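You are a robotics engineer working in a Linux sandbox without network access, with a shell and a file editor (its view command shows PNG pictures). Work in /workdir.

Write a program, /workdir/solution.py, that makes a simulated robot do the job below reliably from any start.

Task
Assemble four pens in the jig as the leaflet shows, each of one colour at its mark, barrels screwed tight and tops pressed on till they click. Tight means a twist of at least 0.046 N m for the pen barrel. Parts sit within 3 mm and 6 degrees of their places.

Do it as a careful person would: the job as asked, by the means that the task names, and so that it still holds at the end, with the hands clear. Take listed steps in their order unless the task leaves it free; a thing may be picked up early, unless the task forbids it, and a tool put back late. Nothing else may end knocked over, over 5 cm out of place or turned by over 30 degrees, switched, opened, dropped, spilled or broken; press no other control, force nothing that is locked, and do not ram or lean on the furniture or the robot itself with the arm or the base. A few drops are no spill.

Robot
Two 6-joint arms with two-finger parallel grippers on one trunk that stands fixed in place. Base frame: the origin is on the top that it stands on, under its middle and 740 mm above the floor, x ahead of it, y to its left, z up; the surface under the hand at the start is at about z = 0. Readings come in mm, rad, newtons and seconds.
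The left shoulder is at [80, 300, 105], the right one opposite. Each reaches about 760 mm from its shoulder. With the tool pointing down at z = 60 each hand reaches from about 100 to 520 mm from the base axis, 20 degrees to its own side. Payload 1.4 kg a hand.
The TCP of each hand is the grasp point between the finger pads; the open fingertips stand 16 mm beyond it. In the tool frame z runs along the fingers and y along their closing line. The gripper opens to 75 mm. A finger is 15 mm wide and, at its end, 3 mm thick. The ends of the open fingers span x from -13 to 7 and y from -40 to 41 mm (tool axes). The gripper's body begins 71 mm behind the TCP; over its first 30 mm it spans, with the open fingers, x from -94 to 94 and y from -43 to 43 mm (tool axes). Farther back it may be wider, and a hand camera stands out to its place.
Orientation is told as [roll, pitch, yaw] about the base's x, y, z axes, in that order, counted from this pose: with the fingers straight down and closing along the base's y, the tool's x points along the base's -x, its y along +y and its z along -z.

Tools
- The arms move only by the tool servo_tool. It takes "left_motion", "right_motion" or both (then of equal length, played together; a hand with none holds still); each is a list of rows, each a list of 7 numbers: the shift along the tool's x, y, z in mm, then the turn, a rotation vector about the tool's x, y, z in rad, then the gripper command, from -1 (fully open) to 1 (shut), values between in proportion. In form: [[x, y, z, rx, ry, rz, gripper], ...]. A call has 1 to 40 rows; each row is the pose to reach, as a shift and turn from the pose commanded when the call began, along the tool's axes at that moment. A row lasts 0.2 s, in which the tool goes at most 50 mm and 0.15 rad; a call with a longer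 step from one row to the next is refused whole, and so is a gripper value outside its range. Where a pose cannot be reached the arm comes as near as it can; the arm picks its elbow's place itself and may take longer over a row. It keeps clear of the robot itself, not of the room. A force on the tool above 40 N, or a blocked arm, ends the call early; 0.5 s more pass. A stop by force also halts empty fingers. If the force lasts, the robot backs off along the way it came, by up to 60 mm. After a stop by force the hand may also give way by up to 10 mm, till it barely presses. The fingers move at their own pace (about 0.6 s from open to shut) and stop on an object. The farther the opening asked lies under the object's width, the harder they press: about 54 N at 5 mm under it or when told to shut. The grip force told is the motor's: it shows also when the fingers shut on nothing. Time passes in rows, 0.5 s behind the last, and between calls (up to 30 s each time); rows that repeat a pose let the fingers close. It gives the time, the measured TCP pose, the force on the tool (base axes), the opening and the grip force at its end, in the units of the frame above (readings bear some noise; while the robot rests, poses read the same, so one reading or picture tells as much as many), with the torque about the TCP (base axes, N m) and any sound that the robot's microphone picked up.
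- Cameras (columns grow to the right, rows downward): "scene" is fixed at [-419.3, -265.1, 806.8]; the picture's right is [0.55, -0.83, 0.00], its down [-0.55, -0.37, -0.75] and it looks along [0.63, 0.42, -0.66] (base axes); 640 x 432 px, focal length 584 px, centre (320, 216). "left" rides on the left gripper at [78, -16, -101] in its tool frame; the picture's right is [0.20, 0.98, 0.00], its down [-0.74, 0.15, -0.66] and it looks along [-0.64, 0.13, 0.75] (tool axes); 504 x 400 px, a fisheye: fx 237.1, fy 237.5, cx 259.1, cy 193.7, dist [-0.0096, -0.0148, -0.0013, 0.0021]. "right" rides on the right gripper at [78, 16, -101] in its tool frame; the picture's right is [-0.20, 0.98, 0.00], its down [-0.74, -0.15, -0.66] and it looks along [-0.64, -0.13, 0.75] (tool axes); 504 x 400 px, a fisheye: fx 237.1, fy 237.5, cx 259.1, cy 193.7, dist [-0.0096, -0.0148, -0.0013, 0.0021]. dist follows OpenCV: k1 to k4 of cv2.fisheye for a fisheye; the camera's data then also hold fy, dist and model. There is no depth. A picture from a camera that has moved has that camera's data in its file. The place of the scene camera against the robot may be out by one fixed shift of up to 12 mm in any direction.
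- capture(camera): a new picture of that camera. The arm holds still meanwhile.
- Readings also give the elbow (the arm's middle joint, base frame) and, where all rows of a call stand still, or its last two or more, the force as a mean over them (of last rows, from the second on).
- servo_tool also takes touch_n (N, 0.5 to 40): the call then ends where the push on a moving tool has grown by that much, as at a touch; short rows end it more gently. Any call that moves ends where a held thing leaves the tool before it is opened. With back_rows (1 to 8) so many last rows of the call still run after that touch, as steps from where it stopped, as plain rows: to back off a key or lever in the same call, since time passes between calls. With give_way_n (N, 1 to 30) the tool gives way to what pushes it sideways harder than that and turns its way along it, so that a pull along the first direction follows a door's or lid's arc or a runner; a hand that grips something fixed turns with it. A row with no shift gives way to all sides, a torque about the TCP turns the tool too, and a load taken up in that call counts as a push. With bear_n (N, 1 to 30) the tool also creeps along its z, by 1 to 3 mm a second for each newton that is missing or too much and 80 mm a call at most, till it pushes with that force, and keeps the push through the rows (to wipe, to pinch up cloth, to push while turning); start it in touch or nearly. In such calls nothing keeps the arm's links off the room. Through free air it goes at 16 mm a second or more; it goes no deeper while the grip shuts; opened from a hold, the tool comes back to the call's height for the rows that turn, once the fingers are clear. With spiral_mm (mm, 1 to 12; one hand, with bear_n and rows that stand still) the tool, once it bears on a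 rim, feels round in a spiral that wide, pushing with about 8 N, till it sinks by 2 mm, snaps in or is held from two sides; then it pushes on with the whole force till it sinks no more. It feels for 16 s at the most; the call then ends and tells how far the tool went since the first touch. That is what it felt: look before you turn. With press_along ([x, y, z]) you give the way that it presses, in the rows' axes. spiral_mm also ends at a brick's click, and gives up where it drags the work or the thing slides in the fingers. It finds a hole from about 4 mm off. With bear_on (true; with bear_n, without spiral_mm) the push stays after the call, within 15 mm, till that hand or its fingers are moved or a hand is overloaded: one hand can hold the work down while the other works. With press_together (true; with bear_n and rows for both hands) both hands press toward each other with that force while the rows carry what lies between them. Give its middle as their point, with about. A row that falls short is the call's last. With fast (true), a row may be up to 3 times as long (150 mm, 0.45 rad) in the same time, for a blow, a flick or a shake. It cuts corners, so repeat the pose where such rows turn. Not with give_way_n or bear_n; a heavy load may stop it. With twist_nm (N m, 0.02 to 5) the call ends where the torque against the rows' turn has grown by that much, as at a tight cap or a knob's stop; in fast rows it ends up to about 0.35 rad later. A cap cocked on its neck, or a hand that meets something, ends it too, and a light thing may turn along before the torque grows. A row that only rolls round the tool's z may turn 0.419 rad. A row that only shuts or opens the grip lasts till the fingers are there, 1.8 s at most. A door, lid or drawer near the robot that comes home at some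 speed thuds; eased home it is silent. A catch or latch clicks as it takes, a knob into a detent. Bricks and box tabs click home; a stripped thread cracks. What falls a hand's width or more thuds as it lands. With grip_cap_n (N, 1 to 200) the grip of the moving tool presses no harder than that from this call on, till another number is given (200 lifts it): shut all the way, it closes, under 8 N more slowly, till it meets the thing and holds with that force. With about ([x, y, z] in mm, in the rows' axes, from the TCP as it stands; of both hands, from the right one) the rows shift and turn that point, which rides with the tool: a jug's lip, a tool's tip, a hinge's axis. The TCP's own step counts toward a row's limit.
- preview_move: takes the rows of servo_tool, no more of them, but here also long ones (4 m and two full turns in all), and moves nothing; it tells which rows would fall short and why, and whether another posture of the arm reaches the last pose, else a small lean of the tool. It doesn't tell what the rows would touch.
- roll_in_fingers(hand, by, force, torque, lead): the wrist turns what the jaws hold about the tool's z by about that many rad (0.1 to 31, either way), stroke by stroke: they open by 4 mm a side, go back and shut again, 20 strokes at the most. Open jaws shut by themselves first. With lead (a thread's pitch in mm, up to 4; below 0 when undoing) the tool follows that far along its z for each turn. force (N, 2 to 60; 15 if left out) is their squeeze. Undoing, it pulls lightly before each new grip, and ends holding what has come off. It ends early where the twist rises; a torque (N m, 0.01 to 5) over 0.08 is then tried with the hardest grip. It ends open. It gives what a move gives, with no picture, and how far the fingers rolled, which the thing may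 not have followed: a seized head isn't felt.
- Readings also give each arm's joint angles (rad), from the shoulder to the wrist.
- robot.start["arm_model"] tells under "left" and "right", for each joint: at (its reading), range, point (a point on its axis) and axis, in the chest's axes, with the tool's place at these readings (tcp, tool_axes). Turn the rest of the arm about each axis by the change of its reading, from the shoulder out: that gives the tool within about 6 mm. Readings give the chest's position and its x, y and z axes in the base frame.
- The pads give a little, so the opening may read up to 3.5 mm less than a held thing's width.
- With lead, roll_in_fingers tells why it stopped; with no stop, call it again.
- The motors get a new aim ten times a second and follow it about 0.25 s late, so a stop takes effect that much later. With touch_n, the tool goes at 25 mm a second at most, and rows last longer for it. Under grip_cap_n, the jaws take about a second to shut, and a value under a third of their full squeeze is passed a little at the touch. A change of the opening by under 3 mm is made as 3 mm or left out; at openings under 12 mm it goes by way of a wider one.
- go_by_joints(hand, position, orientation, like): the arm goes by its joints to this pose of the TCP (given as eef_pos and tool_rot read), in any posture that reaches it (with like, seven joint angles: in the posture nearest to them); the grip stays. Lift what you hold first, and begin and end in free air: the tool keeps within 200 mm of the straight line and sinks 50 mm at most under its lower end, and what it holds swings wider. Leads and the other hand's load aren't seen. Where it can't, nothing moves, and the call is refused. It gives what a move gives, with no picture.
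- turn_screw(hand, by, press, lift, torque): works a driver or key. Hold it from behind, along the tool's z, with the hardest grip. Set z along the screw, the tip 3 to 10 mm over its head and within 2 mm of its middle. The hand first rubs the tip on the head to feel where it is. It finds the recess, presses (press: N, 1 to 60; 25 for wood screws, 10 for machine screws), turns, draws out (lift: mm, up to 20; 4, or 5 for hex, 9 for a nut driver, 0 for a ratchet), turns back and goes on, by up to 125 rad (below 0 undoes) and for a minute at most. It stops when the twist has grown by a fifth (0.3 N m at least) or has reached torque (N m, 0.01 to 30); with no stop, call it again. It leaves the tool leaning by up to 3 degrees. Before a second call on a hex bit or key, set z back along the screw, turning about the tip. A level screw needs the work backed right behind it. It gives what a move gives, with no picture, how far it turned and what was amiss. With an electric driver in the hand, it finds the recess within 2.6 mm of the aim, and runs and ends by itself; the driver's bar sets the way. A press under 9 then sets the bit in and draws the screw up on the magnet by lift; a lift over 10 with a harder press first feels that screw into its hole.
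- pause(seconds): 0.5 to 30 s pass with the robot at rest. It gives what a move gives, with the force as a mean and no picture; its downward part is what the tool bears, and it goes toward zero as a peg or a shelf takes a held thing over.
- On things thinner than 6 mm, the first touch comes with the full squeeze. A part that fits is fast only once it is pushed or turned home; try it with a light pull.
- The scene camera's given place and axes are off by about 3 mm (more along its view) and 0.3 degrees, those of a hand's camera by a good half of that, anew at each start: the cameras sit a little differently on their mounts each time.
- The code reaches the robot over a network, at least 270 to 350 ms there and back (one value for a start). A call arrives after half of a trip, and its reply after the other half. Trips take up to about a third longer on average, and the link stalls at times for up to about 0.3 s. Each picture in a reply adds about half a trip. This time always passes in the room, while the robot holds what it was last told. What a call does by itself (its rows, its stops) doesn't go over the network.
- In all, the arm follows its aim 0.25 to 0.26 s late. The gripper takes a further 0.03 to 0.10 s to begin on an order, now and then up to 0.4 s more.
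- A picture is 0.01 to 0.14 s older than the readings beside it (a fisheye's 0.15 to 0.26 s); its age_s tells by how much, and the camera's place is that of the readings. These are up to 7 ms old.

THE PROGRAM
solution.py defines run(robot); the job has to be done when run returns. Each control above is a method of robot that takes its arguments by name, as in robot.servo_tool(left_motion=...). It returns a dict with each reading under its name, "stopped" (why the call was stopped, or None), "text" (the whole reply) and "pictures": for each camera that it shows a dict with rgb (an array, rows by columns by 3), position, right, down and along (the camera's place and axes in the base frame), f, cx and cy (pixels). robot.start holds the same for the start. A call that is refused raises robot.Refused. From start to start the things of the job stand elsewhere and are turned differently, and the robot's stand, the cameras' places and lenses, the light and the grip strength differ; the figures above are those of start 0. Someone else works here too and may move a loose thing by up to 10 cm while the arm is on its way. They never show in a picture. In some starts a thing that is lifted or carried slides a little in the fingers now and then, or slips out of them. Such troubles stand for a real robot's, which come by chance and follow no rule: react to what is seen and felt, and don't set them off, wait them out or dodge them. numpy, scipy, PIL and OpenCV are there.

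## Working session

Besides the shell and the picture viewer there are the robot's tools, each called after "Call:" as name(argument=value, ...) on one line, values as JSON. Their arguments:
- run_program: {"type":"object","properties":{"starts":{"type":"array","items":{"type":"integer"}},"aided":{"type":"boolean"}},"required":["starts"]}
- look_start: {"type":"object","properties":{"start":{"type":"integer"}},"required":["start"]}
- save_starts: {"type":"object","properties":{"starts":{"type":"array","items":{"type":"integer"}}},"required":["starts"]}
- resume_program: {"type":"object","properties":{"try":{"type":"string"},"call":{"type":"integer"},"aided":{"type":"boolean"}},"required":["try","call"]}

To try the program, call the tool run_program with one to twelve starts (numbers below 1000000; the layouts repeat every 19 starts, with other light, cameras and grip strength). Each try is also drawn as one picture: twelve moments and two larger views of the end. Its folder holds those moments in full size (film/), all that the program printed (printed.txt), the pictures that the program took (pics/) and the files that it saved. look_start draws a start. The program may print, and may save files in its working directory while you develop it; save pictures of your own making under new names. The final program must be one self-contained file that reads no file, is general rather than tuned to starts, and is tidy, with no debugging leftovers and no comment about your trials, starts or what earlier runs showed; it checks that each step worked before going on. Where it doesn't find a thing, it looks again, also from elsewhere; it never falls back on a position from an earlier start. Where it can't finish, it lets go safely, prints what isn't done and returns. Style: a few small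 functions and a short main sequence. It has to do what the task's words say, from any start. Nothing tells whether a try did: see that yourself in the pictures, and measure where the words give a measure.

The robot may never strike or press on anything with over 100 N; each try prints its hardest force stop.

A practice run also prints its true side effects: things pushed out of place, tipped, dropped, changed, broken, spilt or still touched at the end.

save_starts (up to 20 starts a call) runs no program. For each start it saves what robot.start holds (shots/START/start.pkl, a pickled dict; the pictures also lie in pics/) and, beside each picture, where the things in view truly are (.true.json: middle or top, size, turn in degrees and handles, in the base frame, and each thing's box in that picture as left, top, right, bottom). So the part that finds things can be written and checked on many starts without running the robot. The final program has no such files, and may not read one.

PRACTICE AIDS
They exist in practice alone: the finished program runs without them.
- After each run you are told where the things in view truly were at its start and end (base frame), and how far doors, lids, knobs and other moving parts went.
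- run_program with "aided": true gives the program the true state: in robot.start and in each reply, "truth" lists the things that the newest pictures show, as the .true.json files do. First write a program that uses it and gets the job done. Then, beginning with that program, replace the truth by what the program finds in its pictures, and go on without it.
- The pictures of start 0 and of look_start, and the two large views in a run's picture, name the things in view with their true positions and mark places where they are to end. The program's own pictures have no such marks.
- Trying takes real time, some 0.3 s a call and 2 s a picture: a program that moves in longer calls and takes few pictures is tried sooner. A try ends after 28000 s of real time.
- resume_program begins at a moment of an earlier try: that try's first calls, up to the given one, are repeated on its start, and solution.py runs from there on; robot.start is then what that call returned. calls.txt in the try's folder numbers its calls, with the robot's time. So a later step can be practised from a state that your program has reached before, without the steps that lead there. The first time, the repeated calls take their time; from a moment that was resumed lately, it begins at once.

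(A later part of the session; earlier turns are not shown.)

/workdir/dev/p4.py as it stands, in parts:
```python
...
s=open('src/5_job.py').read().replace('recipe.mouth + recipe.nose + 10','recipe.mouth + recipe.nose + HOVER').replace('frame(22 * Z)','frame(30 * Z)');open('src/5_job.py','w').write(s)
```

Call:
run_program(starts=[1003,2718,31415,48211,77777,123457,250001,333331,467890,600613,812345,999983], aided=false)

```text
start 1003: the program ran to its end; ended at 2150 s after 694 calls; force stops 0; side effects: none; picture: runs/024_start1003/film.png
truly, at the start (base frame, mm): pen grip middle [355.0, 155.0, 33.0], turned -90.0 degrees; ink refill middle [304.0, 214.0, 52.0], turned -90.0 degrees; pen grip middle [255.0, 155.0, 33.0], turned -80.0 degrees; ink refill middle [404.0, 214.0, 52.0], turned -90.0 degrees; pen grip middle [405.0, 155.0, 33.0], turned -70.0 degrees; ink refill middle [254.0, 214.0, 52.0], turned -90.0 degrees; pen grip middle [305.0, 155.0, 33.0], turned -60.0 degrees; ink refill middle [354.0, 214.0, 52.0], turned -90.0 degrees; pen barrel middle [405.0, -210.0, 38.0], turned -90.0 degrees; pen top middle [255.0, -282.0, 42.0], turned -90.0 degrees; pen barrel middle [305.0, -210.0, 38.0], turned -90.0 degrees; pen top middle [355.0, -282.0, 42.0], turned -90.0 degrees; pen barrel middle [355.0, -210.0, 38.0], turned -90.0 degrees; pen top middle [305.0, -282.0, 42.0], turned -90.0 degrees; pen barrel middle [255.0, -210.0, 38.0], turned -90.0 degrees; pen top middle [405.0, -282.0, 42.0], turned -90.0 degrees
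truly, at the end (base frame, mm): pen grip middle [280.0, 54.0, 34.0], turned -148.0 degrees; pen grip middle [280.0, -2.0, 34.0], turned -90.0 degrees; pen grip middle [280.0, -58.0, 34.0], turned -88.0 degrees; pen grip middle [280.0, -114.0, 34.0], turned -88.0 degrees; pen barrel middle [280.0, 54.0, 91.0], turned -79.0 degrees; pen top middle [280.0, 52.0, 124.0], turned -91.0 degrees; pen barrel middle [280.0, -2.0, 91.0], turned -77.0 degrees; pen top middle [280.0, -4.0, 124.0], turned -90.0 degrees; pen barrel middle [280.0, -58.0, 91.0], turned -84.0 degrees; pen top middle [280.0, -60.0, 124.0], turned -90.0 degrees; pen barrel middle [280.0, -114.0, 91.0], turned -88.0 degrees; pen top middle [280.0, -116.0, 124.0], turned -91.0 degrees; large thumb nut middle [330.0, 380.0, 16.0], turned 90.0 degrees; leaflet middle [601.0, 71.0, 133.0], turned -90.0 degrees; clamp bar middle [460.0, 600.0, 22.0], turned -90.0 degrees
All four pens are assembled.

start 2718: the program ran to its end; ended at 2329 s after 767 calls; force stops 0; side effects: none; picture: runs/024_start2718/film.png
truly, at the start (base frame, mm): pen grip middle [305.0, 205.0, 33.0], turned -90.0 degrees; ink refill middle [254.0, 264.0, 52.0], turned -90.0 degrees; pen grip middle [205.0, 205.0, 33.0], turned -80.0 degrees; ink refill middle [354.0, 264.0, 52.0], turned -90.0 degrees; pen grip middle [355.0, 205.0, 33.0], turned -70.0 degrees; ink refill middle [204.0, 264.0, 52.0], turned -90.0 degrees; pen grip middle [255.0, 205.0, 33.0], turned -60.0 degrees; ink refill middle [304.0, 264.0, 52.0], turned -90.0 degrees; pen barrel middle [355.0, -160.0, 38.0], turned -90.0 degrees; pen top middle [205.0, -232.0, 42.0], turned -90.0 degrees; pen barrel middle [255.0, -160.0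, 38.0], turned -90.0 degrees; pen top middle [305.0, -232.0, 42.0], turned -90.0 degrees; pen barrel middle [305.0, -160.0, 38.0], turned -90.0 degrees; pen top middle [255.0, -232.0, 42.0], turned -90.0 degrees; pen barrel middle [205.0, -160.0, 38.0], turned -90.0 degrees; pen top middle [355.0, -232.0, 42.0], turned -90.0 degrees
truly, at the end (base frame, mm): pen grip middle [230.0, 104.0, 34.0], turned -91.0 degrees; pen grip middle [230.0, 48.0, 34.0], turned -30.0 degrees; pen grip middle [230.0, -8.0, 34.0], turned -90.0 degrees; pen grip middle [230.0, -64.0, 34.0], turned -89.0 degrees; pen barrel middle [230.0, 104.0, 91.0], turned -65.0 degrees; pen top middle [230.0, 102.0, 124.0], turned -91.0 degrees; pen barrel middle [230.0, 48.0, 91.0], turned -66.0 degrees; pen top middle [230.0, 46.0, 124.0], turned -90.0 degrees; pen barrel middle [230.0, -8.0, 91.0], turned -70.0 degrees; pen top middle [230.0, -10.0, 124.0], turned -90.0 degrees; pen barrel middle [230.0, -64.0, 91.0], turned -65.0 degrees; pen top middle [230.0, -66.0, 124.0], turned -91.0 degrees; large thumb nut middle [220.0, 430.0, 16.0], turned 90.0 degrees; large thumb nut middle [280.0, 430.0, 16.0], turned 90.0 degrees; leaflet middle [564.0, 79.0, 133.0], turned -91.0 degrees; clamp bar middle [410.0, 650.0, 22.0], turned -90.0 degrees
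All four pens are assembled.

start 31415: the program ran to its end; ended at 2334 s after 772 calls; force stops 0; side effects: none; picture: runs/024_start31415/film.png
truly, at the start (base frame, mm): pen grip middle [355.0, 155.0, 33.0], turned -90.0 degrees; ink refill middle [304.0, 214.0, 52.0], turned -90.0 degrees; pen grip middle [255.0, 155.0, 33.0], turned -80.0 degrees; ink refill middle [404.0, 214.0, 52.0], turned -90.0 degrees; pen grip middle [405.0, 155.0, 33.0], turned -70.0 degrees; ink refill middle [254.0, 214.0, 52.0], turned -90.0 degrees; pen grip middle [305.0, 155.0, 33.0], turned -60.0 degrees; ink refill middle [354.0, 214.0, 52.0], turned -90.0 degrees; pen barrel middle [405.0, -210.0, 38.0], turned -90.0 degrees; pen top middle [255.0, -282.0, 42.0], turned -90.0 degrees; pen barrel middle [305.0, -210.0, 38.0], turned -90.0 degrees; pen top middle [355.0, -282.0, 42.0], turned -90.0 degrees; pen barrel middle [355.0, -210.0, 38.0], turned -90.0 degrees; pen top middle [305.0, -282.0, 42.0], turned -90.0 degrees; pen barrel middle [255.0, -210.0, 38.0], turned -90.0 degrees; pen top middle [405.0, -282.0, 42.0], turned -90.0 degrees
truly, at the end (base frame, mm): pen grip middle [280.0, 54.0, 34.0], turned -150.0 degrees; pen grip middle [280.0, -2.0, 34.0], turned -90.0 degrees; pen grip middle [280.0, -58.0, 34.0], turned -90.0 degrees; pen grip middle [280.0, -114.0, 34.0], turned -89.0 degrees; pen barrel middle [280.0, 54.0, 91.0], turned -64.0 degrees; pen top middle [280.0, 52.0, 124.0], turned -91.0 degrees; pen barrel middle [280.0, -2.0, 91.0], turned -79.0 degrees; pen top middle [280.0, -4.0, 124.0], turned -91.0 degrees; pen barrel middle [280.0, -58.0, 91.0], turned -84.0 degrees; pen top middle [280.0, -60.0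, 124.0], turned -91.0 degrees; pen barrel middle [280.0, -114.0, 91.0], turned -95.0 degrees; pen top middle [280.0, -116.0, 124.0], turned -98.0 degrees; large thumb nut middle [270.0, 380.0, 16.0], turned 90.0 degrees; large thumb nut middle [330.0, 380.0, 16.0], turned 90.0 degrees; leaflet middle [560.0, -34.0, 133.0], turned -94.0 degrees; clamp bar middle [460.0, 600.0, 22.0], turned -90.0 degrees
red top: its pen leans
All four pens are assembled.

start 48211: the program ran to its end; ended at 2445 s after 792 calls; force stops 0; side effects: none; picture: runs/024_start48211/film.png
truly, at the start (base frame, mm): pen grip middle [355.0, 155.0, 33.0], turned -90.0 degrees; ink refill middle [304.0, 214.0, 52.0], turned -90.0 degrees; pen grip middle [255.0, 155.0, 33.0], turned -80.0 degrees; ink refill middle [404.0, 214.0, 52.0], turned -90.0 degrees; pen grip middle [405.0, 155.0, 33.0], turned -70.0 degrees; ink refill middle [254.0, 214.0, 52.0], turned -90.0 degrees; pen grip middle [305.0, 155.0, 33.0], turned -60.0 degrees; ink refill middle [354.0, 214.0, 52.0], turned -90.0 degrees; pen barrel middle [405.0, -210.0, 38.0], turned -90.0 degrees; pen top middle [255.0, -282.0, 42.0], turned -90.0 degrees; pen barrel middle [305.0, -210.0, 38.0], turned -90.0 degrees; pen top middle [355.0, -282.0, 42.0], turned -90.0 degrees; pen barrel middle [355.0, -210.0, 38.0], turned -90.0 degrees; pen top middle [305.0, -282.0, 42.0], turned -90.0 degrees; pen barrel middle [255.0, -210.0, 38.0], turned -90.0 degrees; pen top middle [405.0, -282.0, 42.0], turned -90.0 degrees
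truly, at the end (base frame, mm): pen grip middle [280.0, 54.0, 34.0], turned -90.0 degrees; pen grip middle [280.0, -2.0, 34.0], turned -91.0 degrees; pen grip middle [280.0, -58.0, 34.0], turned -90.0 degrees; pen grip middle [280.0, -114.0, 34.0], turned -88.0 degrees; pen barrel middle [280.0, 54.0, 91.0], turned -73.0 degrees; pen top middle [280.0, 52.0, 124.0], turned -91.0 degrees; pen barrel middle [280.0, -2.0, 91.0], turned -79.0 degrees; pen top middle [280.0, -4.0, 124.0], turned -90.0 degrees; pen barrel middle [280.0, -58.0, 91.0], turned -84.0 degrees; pen top middle [280.0, -60.0, 124.0], turned -91.0 degrees; pen barrel middle [280.0, -114.0, 91.0], turned -100.0 degrees; pen top middle [280.0, -116.0, 124.0], turned -90.0 degrees; large thumb nut middle [270.0, 380.0, 16.0], turned 90.0 degrees; large thumb nut middle [330.0, 380.0, 16.0], turned 90.0 degrees; leaflet middle [560.0, -34.0, 133.0], turned -94.0 degrees; clamp bar middle [460.0, 600.0, 22.0], turned -90.0 degrees
All four pens are assembled.

start 77777: the program ran to its end; ended at 2255 s after 745 calls; force stops 0; side effects: none; picture: runs/024_start77777/film.png
truly, at the start (base frame, mm): pen grip middle [255.0, 205.0, 33.0], turned -90.0 degrees; ink refill middle [204.0, 264.0, 52.0], turned -90.0 degrees; ink refill middle [304.0, 264.0, 52.0], turned -90.0 degrees; pen grip middle [305.0, 205.0, 33.0], turned -70.0 degrees; pen grip middle [205.0, 205.0, 33.0], turned -60.0 degrees; ink refill middle [254.0, 264.0, 52.0], turned -90.0 degrees; pen barrel middle [305.0, -160.0, 38.0], turned -90.0 degrees; pen top middle [155.0, -232.0, 42.0], turned -90.0 degrees; pen barrel middle [205.0, -160.0, 38.0], turned -90.0 degrees; pen top middle [255.0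, -232.0, 42.0], turned -90.0 degrees; pen barrel middle [255.0, -160.0, 38.0], turned -90.0 degrees; pen top middle [205.0, -232.0, 42.0], turned -90.0 degrees; pen barrel middle [155.0, -160.0, 38.0], turned -90.0 degrees; pen top middle [305.0, -232.0, 42.0], turned -90.0 degrees; large thumb nut middle [230.0, 430.0, 16.0], turned 90.0 degrees; leaflet middle [482.0, 7.0, 133.0], turned -93.0 degrees
truly, at the end (base frame, mm): pen grip middle [180.0, 104.0, 34.0], turned -90.0 degrees; pen grip middle [180.0, 48.0, 34.0], turned -30.0 degrees; pen grip middle [180.0, -8.0, 34.0], turned -90.0 degrees; pen grip middle [180.0, -64.0, 34.0], turned -28.0 degrees; pen barrel middle [180.0, 104.0, 91.0], turned -58.0 degrees; pen top middle [180.0, 102.0, 124.0], turned -90.0 degrees; pen barrel middle [180.0, 48.0, 91.0], turned -61.0 degrees; pen top middle [180.0, 46.0, 124.0], turned -91.0 degrees; pen barrel middle [180.0, -8.0, 91.0], turned -55.0 degrees; pen top middle [180.0, -10.0, 124.0], turned -90.0 degrees; pen barrel middle [180.0, -64.0, 91.0], turned -66.0 degrees; pen top middle [180.0, -66.0, 124.0], turned -91.0 degrees; large thumb nut middle [230.0, 430.0, 16.0], turned 90.0 degrees; leaflet middle [482.0, 7.0, 133.0], turned -93.0 degrees; clamp bar middle [360.0, 650.0, 22.0], turned -90.0 degrees
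All four pens are assembled.

start 123457: the program ran to its end; ended at 2195 s after 731 calls; force stops 0; side effects: none; picture: runs/024_start123457/film.png
truly, at the start (base frame, mm): pen grip middle [305.0, 205.0, 33.0], turned -90.0 degrees; ink refill middle [254.0, 264.0, 52.0], turned -90.0 degrees; pen grip middle [205.0, 205.0, 33.0], turned -80.0 degrees; ink refill middle [354.0, 264.0, 52.0], turned -90.0 degrees; pen grip middle [355.0, 205.0, 33.0], turned -70.0 degrees; ink refill middle [204.0, 264.0, 52.0], turned -90.0 degrees; pen grip middle [255.0, 205.0, 33.0], turned -60.0 degrees; ink refill middle [304.0, 264.0, 52.0], turned -90.0 degrees; pen barrel middle [355.0, -160.0, 38.0], turned -90.0 degrees; pen top middle [205.0, -232.0, 42.0], turned -90.0 degrees; pen barrel middle [255.0, -160.0, 38.0], turned -90.0 degrees; pen top middle [305.0, -232.0, 42.0], turned -90.0 degrees; pen barrel middle [305.0, -160.0, 38.0], turned -90.0 degrees; pen top middle [255.0, -232.0, 42.0], turned -90.0 degrees; pen barrel middle [205.0, -160.0, 38.0], turned -90.0 degrees; pen top middle [355.0, -232.0, 42.0], turned -90.0 degrees
truly, at the end (base frame, mm): pen grip middle [230.0, 104.0, 34.0], turned -90.0 degrees; pen grip middle [230.0, 48.0, 34.0], turned -30.0 degrees; pen grip middle [230.0, -8.0, 34.0], turned -90.0 degrees; pen grip middle [230.0, -64.0, 34.0], turned -88.0 degrees; pen barrel middle [230.0, 104.0, 91.0], turned -65.0 degrees; pen top middle [230.0, 102.0, 124.0], turned -91.0 degrees; pen barrel middle [230.0, 48.0, 91.0], turned -57.0 degrees; pen top middle [230.0, 46.0, 124.0], turned -90.0 degrees; pen barrel middle [230.0, -8.0, 91.0], turned -65.0 degrees; pen top middle [230.0, -10.0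, 124.0], turned -90.0 degrees; pen barrel middle [230.0, -64.0, 91.0], turned -65.0 degrees; pen top middle [230.0, -66.0, 124.0], turned -90.0 degrees; large thumb nut middle [280.0, 430.0, 16.0], turned 90.0 degrees; leaflet middle [529.0, -8.0, 133.0], turned -92.0 degrees; clamp bar middle [410.0, 650.0, 22.0], turned -90.0 degrees
All four pens are assembled.

start 250001: the program ran to its end; ended at 2479 s after 805 calls; force stops 0; side effects: none; picture: runs/024_start250001/film.png
truly, at the start (base frame, mm): pen grip middle [305.0, 205.0, 33.0], turned -90.0 degrees; ink refill middle [254.0, 264.0, 52.0], turned -90.0 degrees; pen grip middle [205.0, 205.0, 33.0], turned -80.0 degrees; ink refill middle [354.0, 264.0, 52.0], turned -90.0 degrees; pen grip middle [355.0, 205.0, 33.0], turned -70.0 degrees; pen grip middle [255.0, 205.0, 33.0], turned -60.0 degrees; ink refill middle [304.0, 264.0, 52.0], turned -90.0 degrees; pen barrel middle [355.0, -160.0, 38.0], turned -90.0 degrees; pen top middle [205.0, -232.0, 42.0], turned -90.0 degrees; pen barrel middle [255.0, -160.0, 38.0], turned -90.0 degrees; pen top middle [305.0, -232.0, 42.0], turned -90.0 degrees; pen barrel middle [305.0, -160.0, 38.0], turned -90.0 degrees; pen top middle [255.0, -232.0, 42.0], turned -90.0 degrees; pen barrel middle [205.0, -160.0, 38.0], turned -90.0 degrees; pen top middle [355.0, -232.0, 42.0], turned -90.0 degrees; large thumb nut middle [280.0, 430.0, 16.0], turned 90.0 degrees
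truly, at the end (base frame, mm): pen grip middle [230.0, 104.0, 34.0], turned -89.0 degrees; pen grip middle [230.0, 48.0, 34.0], turned -30.0 degrees; pen grip middle [230.0, -8.0, 34.0], turned -89.0 degrees; pen grip middle [230.0, -64.0, 34.0], turned -88.0 degrees; pen barrel middle [230.0, 104.0, 91.0], turned -61.0 degrees; pen top middle [230.0, 102.0, 124.0], turned -90.0 degrees; pen barrel middle [230.0, 48.0, 91.0], turned -76.0 degrees; pen top middle [230.0, 46.0, 124.0], turned -90.0 degrees; pen barrel middle [230.0, -8.0, 91.0], turned -73.0 degrees; pen top middle [231.0, -10.0, 124.0], turned -91.0 degrees; pen barrel middle [230.0, -64.0, 91.0], turned -62.0 degrees; pen top middle [230.0, -66.0, 124.0], turned -91.0 degrees; large thumb nut middle [280.0, 430.0, 16.0], turned 90.0 degrees; leaflet middle [562.0, -34.0, 133.0], turned -90.0 degrees; clamp bar middle [410.0, 650.0, 22.0], turned -90.0 degrees
blue barrel: it does not go over the refill
All four pens are assembled.

start 333331: the program ran to its end; ended at 2260 s after 754 calls; force stops 0; side effects: none; picture: runs/024_start333331/film.png
truly, at the start (base frame, mm): pen grip middle [305.0, 205.0, 33.0], turned -90.0 degrees; ink refill middle [254.0, 264.0, 52.0], turned -90.0 degrees; pen grip middle [205.0, 205.0, 33.0], turned -80.0 degrees; ink refill middle [354.0, 264.0, 52.0], turned -90.0 degrees; pen grip middle [355.0, 205.0, 33.0], turned -70.0 degrees; ink refill middle [204.0, 264.0, 52.0], turned -90.0 degrees; pen grip middle [255.0, 205.0, 33.0], turned -60.0 degrees; ink refill middle [304.0, 264.0, 52.0], turned -90.0 degrees; pen barrel middle [355.0, -160.0, 38.0], turned -90.0 degrees; pen top middle [205.0, -232.0, 42.0], turned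 -90.0 degrees; pen barrel middle [255.0, -160.0, 38.0], turned -90.0 degrees; pen top middle [305.0, -232.0, 42.0], turned -90.0 degrees; pen barrel middle [305.0, -160.0, 38.0], turned -90.0 degrees; pen top middle [255.0, -232.0, 42.0], turned -90.0 degrees; pen barrel middle [205.0, -160.0, 38.0], turned -90.0 degrees; pen top middle [355.0, -232.0, 42.0], turned -90.0 degrees
truly, at the end (base frame, mm): pen grip middle [230.0, 104.0, 34.0], turned -90.0 degrees; pen grip middle [230.0, 48.0, 34.0], turned -30.0 degrees; pen grip middle [230.0, -8.0, 34.0], turned -88.0 degrees; pen grip middle [230.0, -64.0, 34.0], turned -89.0 degrees; pen barrel middle [230.0, 104.0, 91.0], turned -63.0 degrees; pen top middle [230.0, 102.0, 124.0], turned -90.0 degrees; pen barrel middle [230.0, 48.0, 91.0], turned -67.0 degrees; pen top middle [230.0, 46.0, 124.0], turned -91.0 degrees; pen barrel middle [230.0, -8.0, 91.0], turned -73.0 degrees; pen top middle [230.0, -10.0, 124.0], turned -90.0 degrees; pen barrel middle [230.0, -64.0, 91.0], turned -69.0 degrees; pen top middle [230.0, -66.0, 124.0], turned -90.0 degrees; large thumb nut middle [220.0, 430.0, 16.0], turned 90.0 degrees; large thumb nut middle [280.0, 430.0, 16.0], turned 90.0 degrees; leaflet middle [529.0, -8.0, 133.0], turned -92.0 degrees; clamp bar middle [410.0, 650.0, 22.0], turned -90.0 degrees
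All four pens are assembled.

start 467890: the program ran to its end; ended at 2175 s after 728 calls; force stops 0; side effects: none; picture: runs/024_start467890/film.png
truly, at the start (base frame, mm): pen grip middle [355.0, 155.0, 33.0], turned -90.0 degrees; ink refill middle [304.0, 214.0, 52.0], turned -90.0 degrees; pen grip middle [255.0, 155.0, 33.0], turned -80.0 degrees; ink refill middle [404.0, 214.0, 52.0], turned -90.0 degrees; pen grip middle [405.0, 155.0, 33.0], turned -70.0 degrees; ink refill middle [254.0, 214.0, 52.0], turned -90.0 degrees; pen grip middle [305.0, 155.0, 33.0], turned -60.0 degrees; ink refill middle [354.0, 214.0, 52.0], turned -90.0 degrees; pen barrel middle [405.0, -210.0, 38.0], turned -90.0 degrees; pen top middle [255.0, -282.0, 42.0], turned -90.0 degrees; pen barrel middle [305.0, -210.0, 38.0], turned -90.0 degrees; pen top middle [355.0, -282.0, 42.0], turned -90.0 degrees; pen barrel middle [355.0, -210.0, 38.0], turned -90.0 degrees; pen top middle [305.0, -282.0, 42.0], turned -90.0 degrees; pen barrel middle [255.0, -210.0, 38.0], turned -90.0 degrees; pen top middle [405.0, -282.0, 42.0], turned -90.0 degrees
truly, at the end (base frame, mm): pen grip middle [280.0, 54.0, 34.0], turned -90.0 degrees; pen grip middle [280.0, -2.0, 34.0], turned -90.0 degrees; pen grip middle [280.0, -58.0, 34.0], turned -88.0 degrees; pen grip middle [280.0, -114.0, 34.0], turned -91.0 degrees; pen barrel middle [280.0, 54.0, 91.0], turned -72.0 degrees; pen top middle [280.0, 52.0, 124.0], turned -91.0 degrees; pen barrel middle [280.0, -2.0, 91.0], turned -77.0 degrees; pen top middle [280.0, -5.0, 124.0], turned -90.0 degrees; pen barrel middle [280.0, -58.0, 91.0], turned -73.0 degrees; pen top middle [281.0, -60.0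, 124.0], turned -91.0 degrees; pen barrel middle [280.0, -114.0, 91.0], turned -98.0 degrees; pen top middle [280.0, -116.0, 124.0], turned -90.0 degrees; large thumb nut middle [330.0, 380.0, 16.0], turned 90.0 degrees; leaflet middle [601.0, 71.0, 133.0], turned -90.0 degrees; clamp bar middle [460.0, 600.0, 22.0], turned -90.0 degrees
All four pens are assembled.

start 600613: the program ran to its end; ended at 2314 s after 764 calls; force stops 0; side effects: none; picture: runs/024_start600613/film.png
truly, at the start (base frame, mm): pen grip middle [355.0, 155.0, 33.0], turned -90.0 degrees; ink refill middle [304.0, 214.0, 52.0], turned -90.0 degrees; pen grip middle [255.0, 155.0, 33.0], turned -80.0 degrees; ink refill middle [404.0, 214.0, 52.0], turned -90.0 degrees; pen grip middle [405.0, 155.0, 33.0], turned -70.0 degrees; ink refill middle [254.0, 214.0, 52.0], turned -90.0 degrees; pen grip middle [305.0, 155.0, 33.0], turned -60.0 degrees; ink refill middle [354.0, 214.0, 52.0], turned -90.0 degrees; pen barrel middle [405.0, -210.0, 38.0], turned -90.0 degrees; pen top middle [255.0, -282.0, 42.0], turned -90.0 degrees; pen barrel middle [305.0, -210.0, 38.0], turned -90.0 degrees; pen top middle [355.0, -282.0, 42.0], turned -90.0 degrees; pen barrel middle [355.0, -210.0, 38.0], turned -90.0 degrees; pen top middle [305.0, -282.0, 42.0], turned -90.0 degrees; pen barrel middle [255.0, -210.0, 38.0], turned -90.0 degrees; pen top middle [405.0, -282.0, 42.0], turned -90.0 degrees
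truly, at the end (base frame, mm): pen grip middle [280.0, 54.0, 34.0], turned -90.0 degrees; pen grip middle [280.0, -2.0, 34.0], turned -90.0 degrees; pen grip middle [280.0, -58.0, 34.0], turned -88.0 degrees; pen grip middle [280.0, -114.0, 34.0], turned -89.0 degrees; pen barrel middle [280.0, 54.0, 91.0], turned -72.0 degrees; pen top middle [280.0, 52.0, 124.0], turned -91.0 degrees; pen barrel middle [281.0, -2.0, 91.0], turned -85.0 degrees; pen top middle [281.0, -4.0, 124.0], turned -90.0 degrees; pen barrel middle [280.0, -58.0, 91.0], turned -80.0 degrees; pen top middle [280.0, -60.0, 124.0], turned -90.0 degrees; pen barrel middle [280.0, -114.0, 91.0], turned -101.0 degrees; pen top middle [280.0, -116.0, 124.0], turned -91.0 degrees; large thumb nut middle [270.0, 380.0, 16.0], turned 90.0 degrees; large thumb nut middle [330.0, 380.0, 16.0], turned 90.0 degrees; leaflet middle [574.0, -142.0, 133.0], turned -82.0 degrees; clamp bar middle [460.0, 600.0, 22.0], turned -90.0 degrees
All four pens are assembled.

start 812345: the program ran to its end; ended at 2151 s after 710 calls; force stops 0; side effects: none; picture: runs/024_start812345/film.png
truly, at the start (base frame, mm): pen grip middle [305.0, 205.0, 33.0], turned -90.0 degrees; ink refill middle [254.0, 264.0, 52.0], turned -90.0 degrees; ink refill middle [354.0, 264.0, 52.0], turned -90.0 degrees; pen grip middle [355.0, 205.0, 33.0], turned -70.0 degrees; ink refill middle [204.0, 264.0, 52.0], turned -90.0 degrees; pen grip middle [255.0, 205.0, 33.0], turned -60.0 degrees; ink refill middle [304.0, 264.0, 52.0], turned -90.0 degrees; pen barrel middle [355.0, -160.0, 38.0], turned -90.0 degrees; pen barrel middle [255.0, -160.0, 38.0], turned -90.0 degrees; pen top middle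 [305.0, -232.0, 42.0], turned -90.0 degrees; pen barrel middle [305.0, -160.0, 38.0], turned -90.0 degrees; pen top middle [255.0, -232.0, 42.0], turned -90.0 degrees; pen barrel middle [205.0, -160.0, 38.0], turned -90.0 degrees; pen top middle [355.0, -232.0, 42.0], turned -90.0 degrees; large thumb nut middle [280.0, 430.0, 16.0], turned 90.0 degrees; large thumb nut middle [220.0, 430.0, 16.0], turned 90.0 degrees
truly, at the end (base frame, mm): pen grip middle [230.0, 104.0, 34.0], turned -88.0 degrees; pen grip middle [230.0, 48.0, 34.0], turned -89.0 degrees; pen grip middle [230.0, -8.0, 34.0], turned -89.0 degrees; pen grip middle [230.0, -64.0, 34.0], turned -91.0 degrees; pen barrel middle [230.0, 104.0, 91.0], turned -63.0 degrees; pen top middle [230.0, 102.0, 124.0], turned -91.0 degrees; pen barrel middle [230.0, 48.0, 91.0], turned -57.0 degrees; pen top middle [230.0, 46.0, 124.0], turned -91.0 degrees; pen barrel middle [230.0, -8.0, 91.0], turned -77.0 degrees; pen top middle [230.0, -10.0, 124.0], turned -91.0 degrees; pen barrel middle [230.0, -64.0, 91.0], turned -78.0 degrees; pen top middle [230.0, -66.0, 124.0], turned -90.0 degrees; large thumb nut middle [220.0, 430.0, 16.0], turned 90.0 degrees; large thumb nut middle [280.0, 430.0, 16.0], turned 90.0 degrees; leaflet middle [544.0, -29.0, 133.0], turned -99.0 degrees; clamp bar middle [410.0, 650.0, 22.0], turned -90.0 degrees
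All four pens are assembled.

start 999983: the program ran to its end; ended at 2237 s after 748 calls; force stops 0; side effects: none; picture: runs/024_start999983/film.png
truly, at the start (base frame, mm): pen grip middle [305.0, 255.0, 33.0], turned -90.0 degrees; ink refill middle [254.0, 314.0, 52.0], turned -90.0 degrees; pen grip middle [205.0, 255.0, 33.0], turned -80.0 degrees; ink refill middle [354.0, 314.0, 52.0], turned -90.0 degrees; pen grip middle [355.0, 255.0, 33.0], turned -70.0 degrees; ink refill middle [204.0, 314.0, 52.0], turned -90.0 degrees; pen grip middle [255.0, 255.0, 33.0], turned -60.0 degrees; ink refill middle [304.0, 314.0, 52.0], turned -90.0 degrees; pen barrel middle [355.0, -110.0, 38.0], turned -90.0 degrees; pen top middle [205.0, -182.0, 42.0], turned -90.0 degrees; pen barrel middle [255.0, -110.0, 38.0], turned -90.0 degrees; pen top middle [305.0, -182.0, 42.0], turned -90.0 degrees; pen barrel middle [305.0, -110.0, 38.0], turned -90.0 degrees; pen top middle [255.0, -182.0, 42.0], turned -90.0 degrees; pen barrel middle [205.0, -110.0, 38.0], turned -90.0 degrees; pen top middle [355.0, -182.0, 42.0], turned -90.0 degrees
truly, at the end (base frame, mm): pen grip middle [230.0, 154.0, 34.0], turned -91.0 degrees; pen grip middle [230.0, 98.0, 34.0], turned -90.0 degrees; pen grip middle [230.0, 42.0, 34.0], turned -90.0 degrees; pen grip middle [230.0, -14.0, 34.0], turned -90.0 degrees; pen barrel middle [230.0, 154.0, 91.0], turned -92.0 degrees; pen top middle [230.0, 152.0, 124.0], turned -89.0 degrees; pen barrel middle [230.0, 98.0, 91.0], turned -100.0 degrees; pen top middle [230.0, 96.0, 124.0], turned -90.0 degrees; pen barrel middle [230.0, 42.0, 91.0], turned -72.0 degrees; pen top middle [230.0, 40.0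, 124.0], turned -90.0 degrees; pen barrel middle [230.0, -14.0, 91.0], turned -64.0 degrees; pen top middle [230.0, -16.0, 124.0], turned -90.0 degrees; large thumb nut middle [220.0, 480.0, 16.0], turned 90.0 degrees; large thumb nut middle [280.0, 480.0, 16.0], turned 90.0 degrees; leaflet middle [525.0, 137.0, 133.0], turned -93.0 degrees
All four pens are assembled.
```

```bash
cd /workdir/runs/024_start31415; ls pics | grep png | sort -n | tail -24 | tr '\n' ' '; echo; tail -52 calls.txt | cut -c1-80 | tr '\n' ';'; cat /tmp/yaw.py; python3 /tmp/yaw.py 021 022 2>&1 | tail -40 | cut -c1-250
```

```text
772_right.png 773_left.png 778_right.png 779_left.png 783_right.png 785_right.png 787_right.png 789_right.png 791_right.png 793_right.png 800_right.png 801_left.png 805_right.png 806_left.png 808_right.png 809_left.png 819_right.png 820_left.png 824_right.png 825_left.png 827_right.png 828_left.png 833_right.png 834_left.png 
721 2199.7 s servo_tool;722 2200.1 s capture;723 2206.8 s servo_tool;724 2207.1 s capture;725 2213.7 s servo_tool;726 2214.1 s capture;727 2220.6 s servo_tool;728 2221.0 s capture;729 2224.3 s servo_tool;730 2226.8 s servo_tool;731 2229.3 s servo_tool;732 2233.4 s servo_tool;733 2235.1 s servo_tool;734 2237.2 s servo_tool;735 2237.7 s capture;736 2238.3 s capture;737 2245.9 s servo_tool;738 2248.8 s servo_tool;739 2254.9 s servo_tool;740 2255.3 s capture;741 2255.9 s capture;742 2263.4 s servo_tool;743 2263.9 s capture;744 2264.5 s capture;745 2269.5 s servo_tool;746 2272.2 s servo_tool;747 2274.7 s servo_tool;748 2277.2 s servo_tool;749 2279.7 s servo_tool;750 2285.8 s servo_tool;751 2287.3 s servo_tool;752 2289.4 s servo_tool;753 2289.8 s capture;754 2290.4 s capture;755 2295.8 s servo_tool;756 2297.2 s servo_tool;757 2298.8 s servo_tool;758 2299.1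 s capture;759 2299.8 s capture;760 2306.9 s servo_tool;761 2307.4 s capture;762 2307.9 s capture;763 2311.3 s servo_tool;764 2317.4 s servo_tool;765 2318.9 s servo_tool;766 2321.0 s servo_tool;767 2321.3 s capture;768 2322.0 s capture;769 2324.1 s servo_tool;770 2327.8 s servo_tool;771 2329.5 s servo_tool;772 2334.0 s servo_tool;import re,sys,glob
for d in sorted(glob.glob(f'/workdir/runs/{sys.argv[1]}_*')):
    out='';kind=None
    for l in open(d+'/trace.txt'):
        m=re.match(r'(PICK|INSERT|SCREW|STRAIGHTEN) (\w+) (\w+)',l)
        if m:
            kind=m[3]
            if kind=='top': out+={'PICK':f' | {m[2][:3]}','INSERT':' I','STRAIGHTEN':' S'}[m[1]];last=None
        if kind=='top':
            m=re.search(r'TRUE \(\[.*?\], (\S+),',l)
            if m and m[1]!=last: out+=' %d'%(float(m[1])+90);last=m[1]
            if 'press 0' in l: out+=' P';last=None
    print(d[-2:],out)
00  | blu I P | red I P | gre I P | bla I P
01  | blu I P | red I P | gre I P | bla I P
05  | blu I P | red I P | gre I P | bla I P
07  | blu I P | red I P | gre I P | bla I P
08  | blu I P | red I P | gre I P | bla I P
14  | blu I P | red I P | gre I P | bla I P
17  | blu I P | red I P | gre I P | bla I P
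21  | blu I P | red I P | gre I P | bla I P
23  | blu I P | red I P | gre I P | bla I P
28  | blu I P | red I P | gre I P | bla I P
29  | blu I P | red I P | gre I P | bla I P
31  | blu I P | red I P | gre I P | bla I P
```

```bash
cd /workdir/runs; for r in 022 020 019; do python3 /tmp/yaw.py $r 2>&1 | cut -c1-250; echo; done
```

```text
08  | blu 0 I 1 0 P 0 | red 0 I 1 0 P 0 | gre 0 I 1 0 P -1 | bla 0 I 0 P -1
14  | blu 0 I 1 0 P -1 | red 0 I 0 -1 P -1 | gre 0 I 0 P -1 | bla 0 I 1 0 P 0
40  | blu 0 I 1 0 -1 P -1 | red 0 I 0 P -1 | gre 0 I 1 0 P -1 | bla 0 I 0 -1 P -1
43  | blu 0 I 1 0 P 1 | red 0 I 0 -1 P -1 | gre 0 I 0 -1 P -1 | bla 0 I 1 0 P 0 -1
46  | blu 0 I 1 0 P 1 | red 0 I 1 0 P -1 | gre 0 I 0 -1 P -1 | bla 0 I 1 0 P 0
51  | blu 0 I 0 P 0 -1 | red 0 I 1 0 P -1 | gre 0 I 0 P 0 -1 | bla 0 I 1 0 P 0
55  | blu 0 I 1 0 P 0 | red 0 I 1 0 P 0 | gre 0 I -3 -5 P -5 -4 | bla 0 I 1 0 P 0 -1
62  | blu 0 | blu 0 I 0 P -1 0 | red 0 I 0 -1 P -1 -2 | gre 0 I 1 0 P -1 | bla 0 I 0 P -1

25  | blu 0 I 1 0 P 0 | red 0 I 1 0 -1 P -1 | gre 0 I 0 P -1 | bla 0 I 0 -1 P 0
27 
28  | blu 0 I 0 P -1 | red 0 I 0 P 0 -1 | gre 0 I 0 P 0 | bla 0 I 0 P -1
45 
60  | blu | blu 0 I 1 P 1 | red 0 I 1 0 P 0 | gre 0 I 1 0 P 0 | bla 0 I 0 -1 P -1
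62  | blu 0 I 1 0 -1 P -1 | red 0 I 1 0 P 0 | gre 0 I 1 0 P 0 | bla 0 I 0 -1 P -1
63  | blu 0 I 1 0 P 1 | red 0 I 1 0 P -1 0 | gre 0 I 1 0 P 0 | bla 0 I 1 0 P 0
66  | blu 0 I 1 0 P -1 | red 0 I 1 0 P -1 | gre 0 I 0 P 0 | bla 0 I 0 P 0
67  | blu | blu 0 I 1 0 P 0 | red 0 I 0 P 0 | gre 0 I 1 0 P 0 | bla 0 I -4 P -5
69  | blu 0 I 1 0 P 0 | red 0 I 0 -1 P -1 | gre 0 I 1 0 P 0 | bla 0 I 0 P 0
70  | blu 0 I 1 0 P 0 | red 0 I 1 0 P -1 | gre 0 I 0 -1 0 P -1 | bla 0 I 1 0 P 0
71 

22  | blu | blu | blu 0 I 0 P 1 S 1 | red 0 I 1 0 P 0 S | gre 0 I -3 -4 P -4 S | bla 0 I -2 -3 P -4 S -4
25  | blu 0 I -1 P -1 S -1 S -1 | red 0 I -1 -2 -3 P -3 S -3 | gre 0 I 0 -1 P -1 S | bla 0 I 0 -1 P -2 P -2 S -2
27  | blu 0 I 0 -1 P -1 S -1 S -1 S -1 S -1 S -1 | red 0 I 0 -1 P -1 S | gre 0 I 1 0 P 0 S 0 | bla 0 I 0 P 0 S 0 -1
28  | blu 0 I -4 -5 P -5 S -5 S -5 S -5 | red 0 I 1 0 P 0 S 0 S 0 | gre 0 I 3 P 3 S | bla 0 I 0 P -1 S -1
29  | blu | blu 0 I 1 P 1 S | red 0 I -1 -2 P -2 S | gre 0 I 1 0 P 0 S | bla 0 I 1 0 P 0 S 0 S 0 -1
31  | blu 0 I 3 2 P 2 S 2 | red 0 I -2 -3 P -3 S -3 -4 | gre 0 I 0 -1 P -1 S | bla 0 I 1 0 P 0 S
40  | blu 0 I -2 -3 -4 P -4 S | red 0 I 0 -1 P -1 S | gre 0 I 1 0 P 0 S 0 -1 | bla 0 I 0 P 0 S
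41  | blu | blu | blu 0 I 0 P 0 S 0 -1 | red 0 I 1 0 P -1 S -1 0 S 0 | gre 0 I 1 0 P 0 S 0 | bla 0 I -1 -2 P -2 S -2 -3
44  | blu 0 I 1 P 1 S 1 | red 0 I 4 3 P 3 S 3 4 | gre 0 I 0 -1 P -2 S | bla 0 I 0 P -1 S -1 S -1 S -1
45  | blu 0 I 0 -1 P -2 S | red 0 I 1 0 P 0 S 0 S 0 | gre 0 I 0 -1 P -1 S | bla 0 I 1 0 P 0 S
50  | blu 0 I 1 0 -1 P -1 S -1 S -1 S -1 | red 0 I 1 0 P 0 S 0 | gre 0 I 0 -1 P -1 S -1 | bla 0 I 0 P 0 S
51  | blu 0 I 1 P 1 S | red 0 I 1 0 P 0 S | gre 0 I 3 2 P 2 S | bla 0 I 1 0 P 0 S
```

```bash
cd /workdir/runs/024_start31415; python3 - <<'E'
from PIL import Image, ImageDraw
names='783_right 791_right 793_right 800_right 801_left 805_right 808_right 809_left 819_right 827_right 833_right 834_left'.split()
S=Image.new('RGB',(504*4,400*3))
for k,n in enumerate(names):
    im=Image.open(f'pics/{n}.png').convert('RGB'); ImageDraw.Draw(im).text((5,5),n,fill=(255,255,0)); S.paste(im,(504*(k%4),400*(k//4)))
S.save('/tmp/s.png')
E
```

```text
(no output)
```

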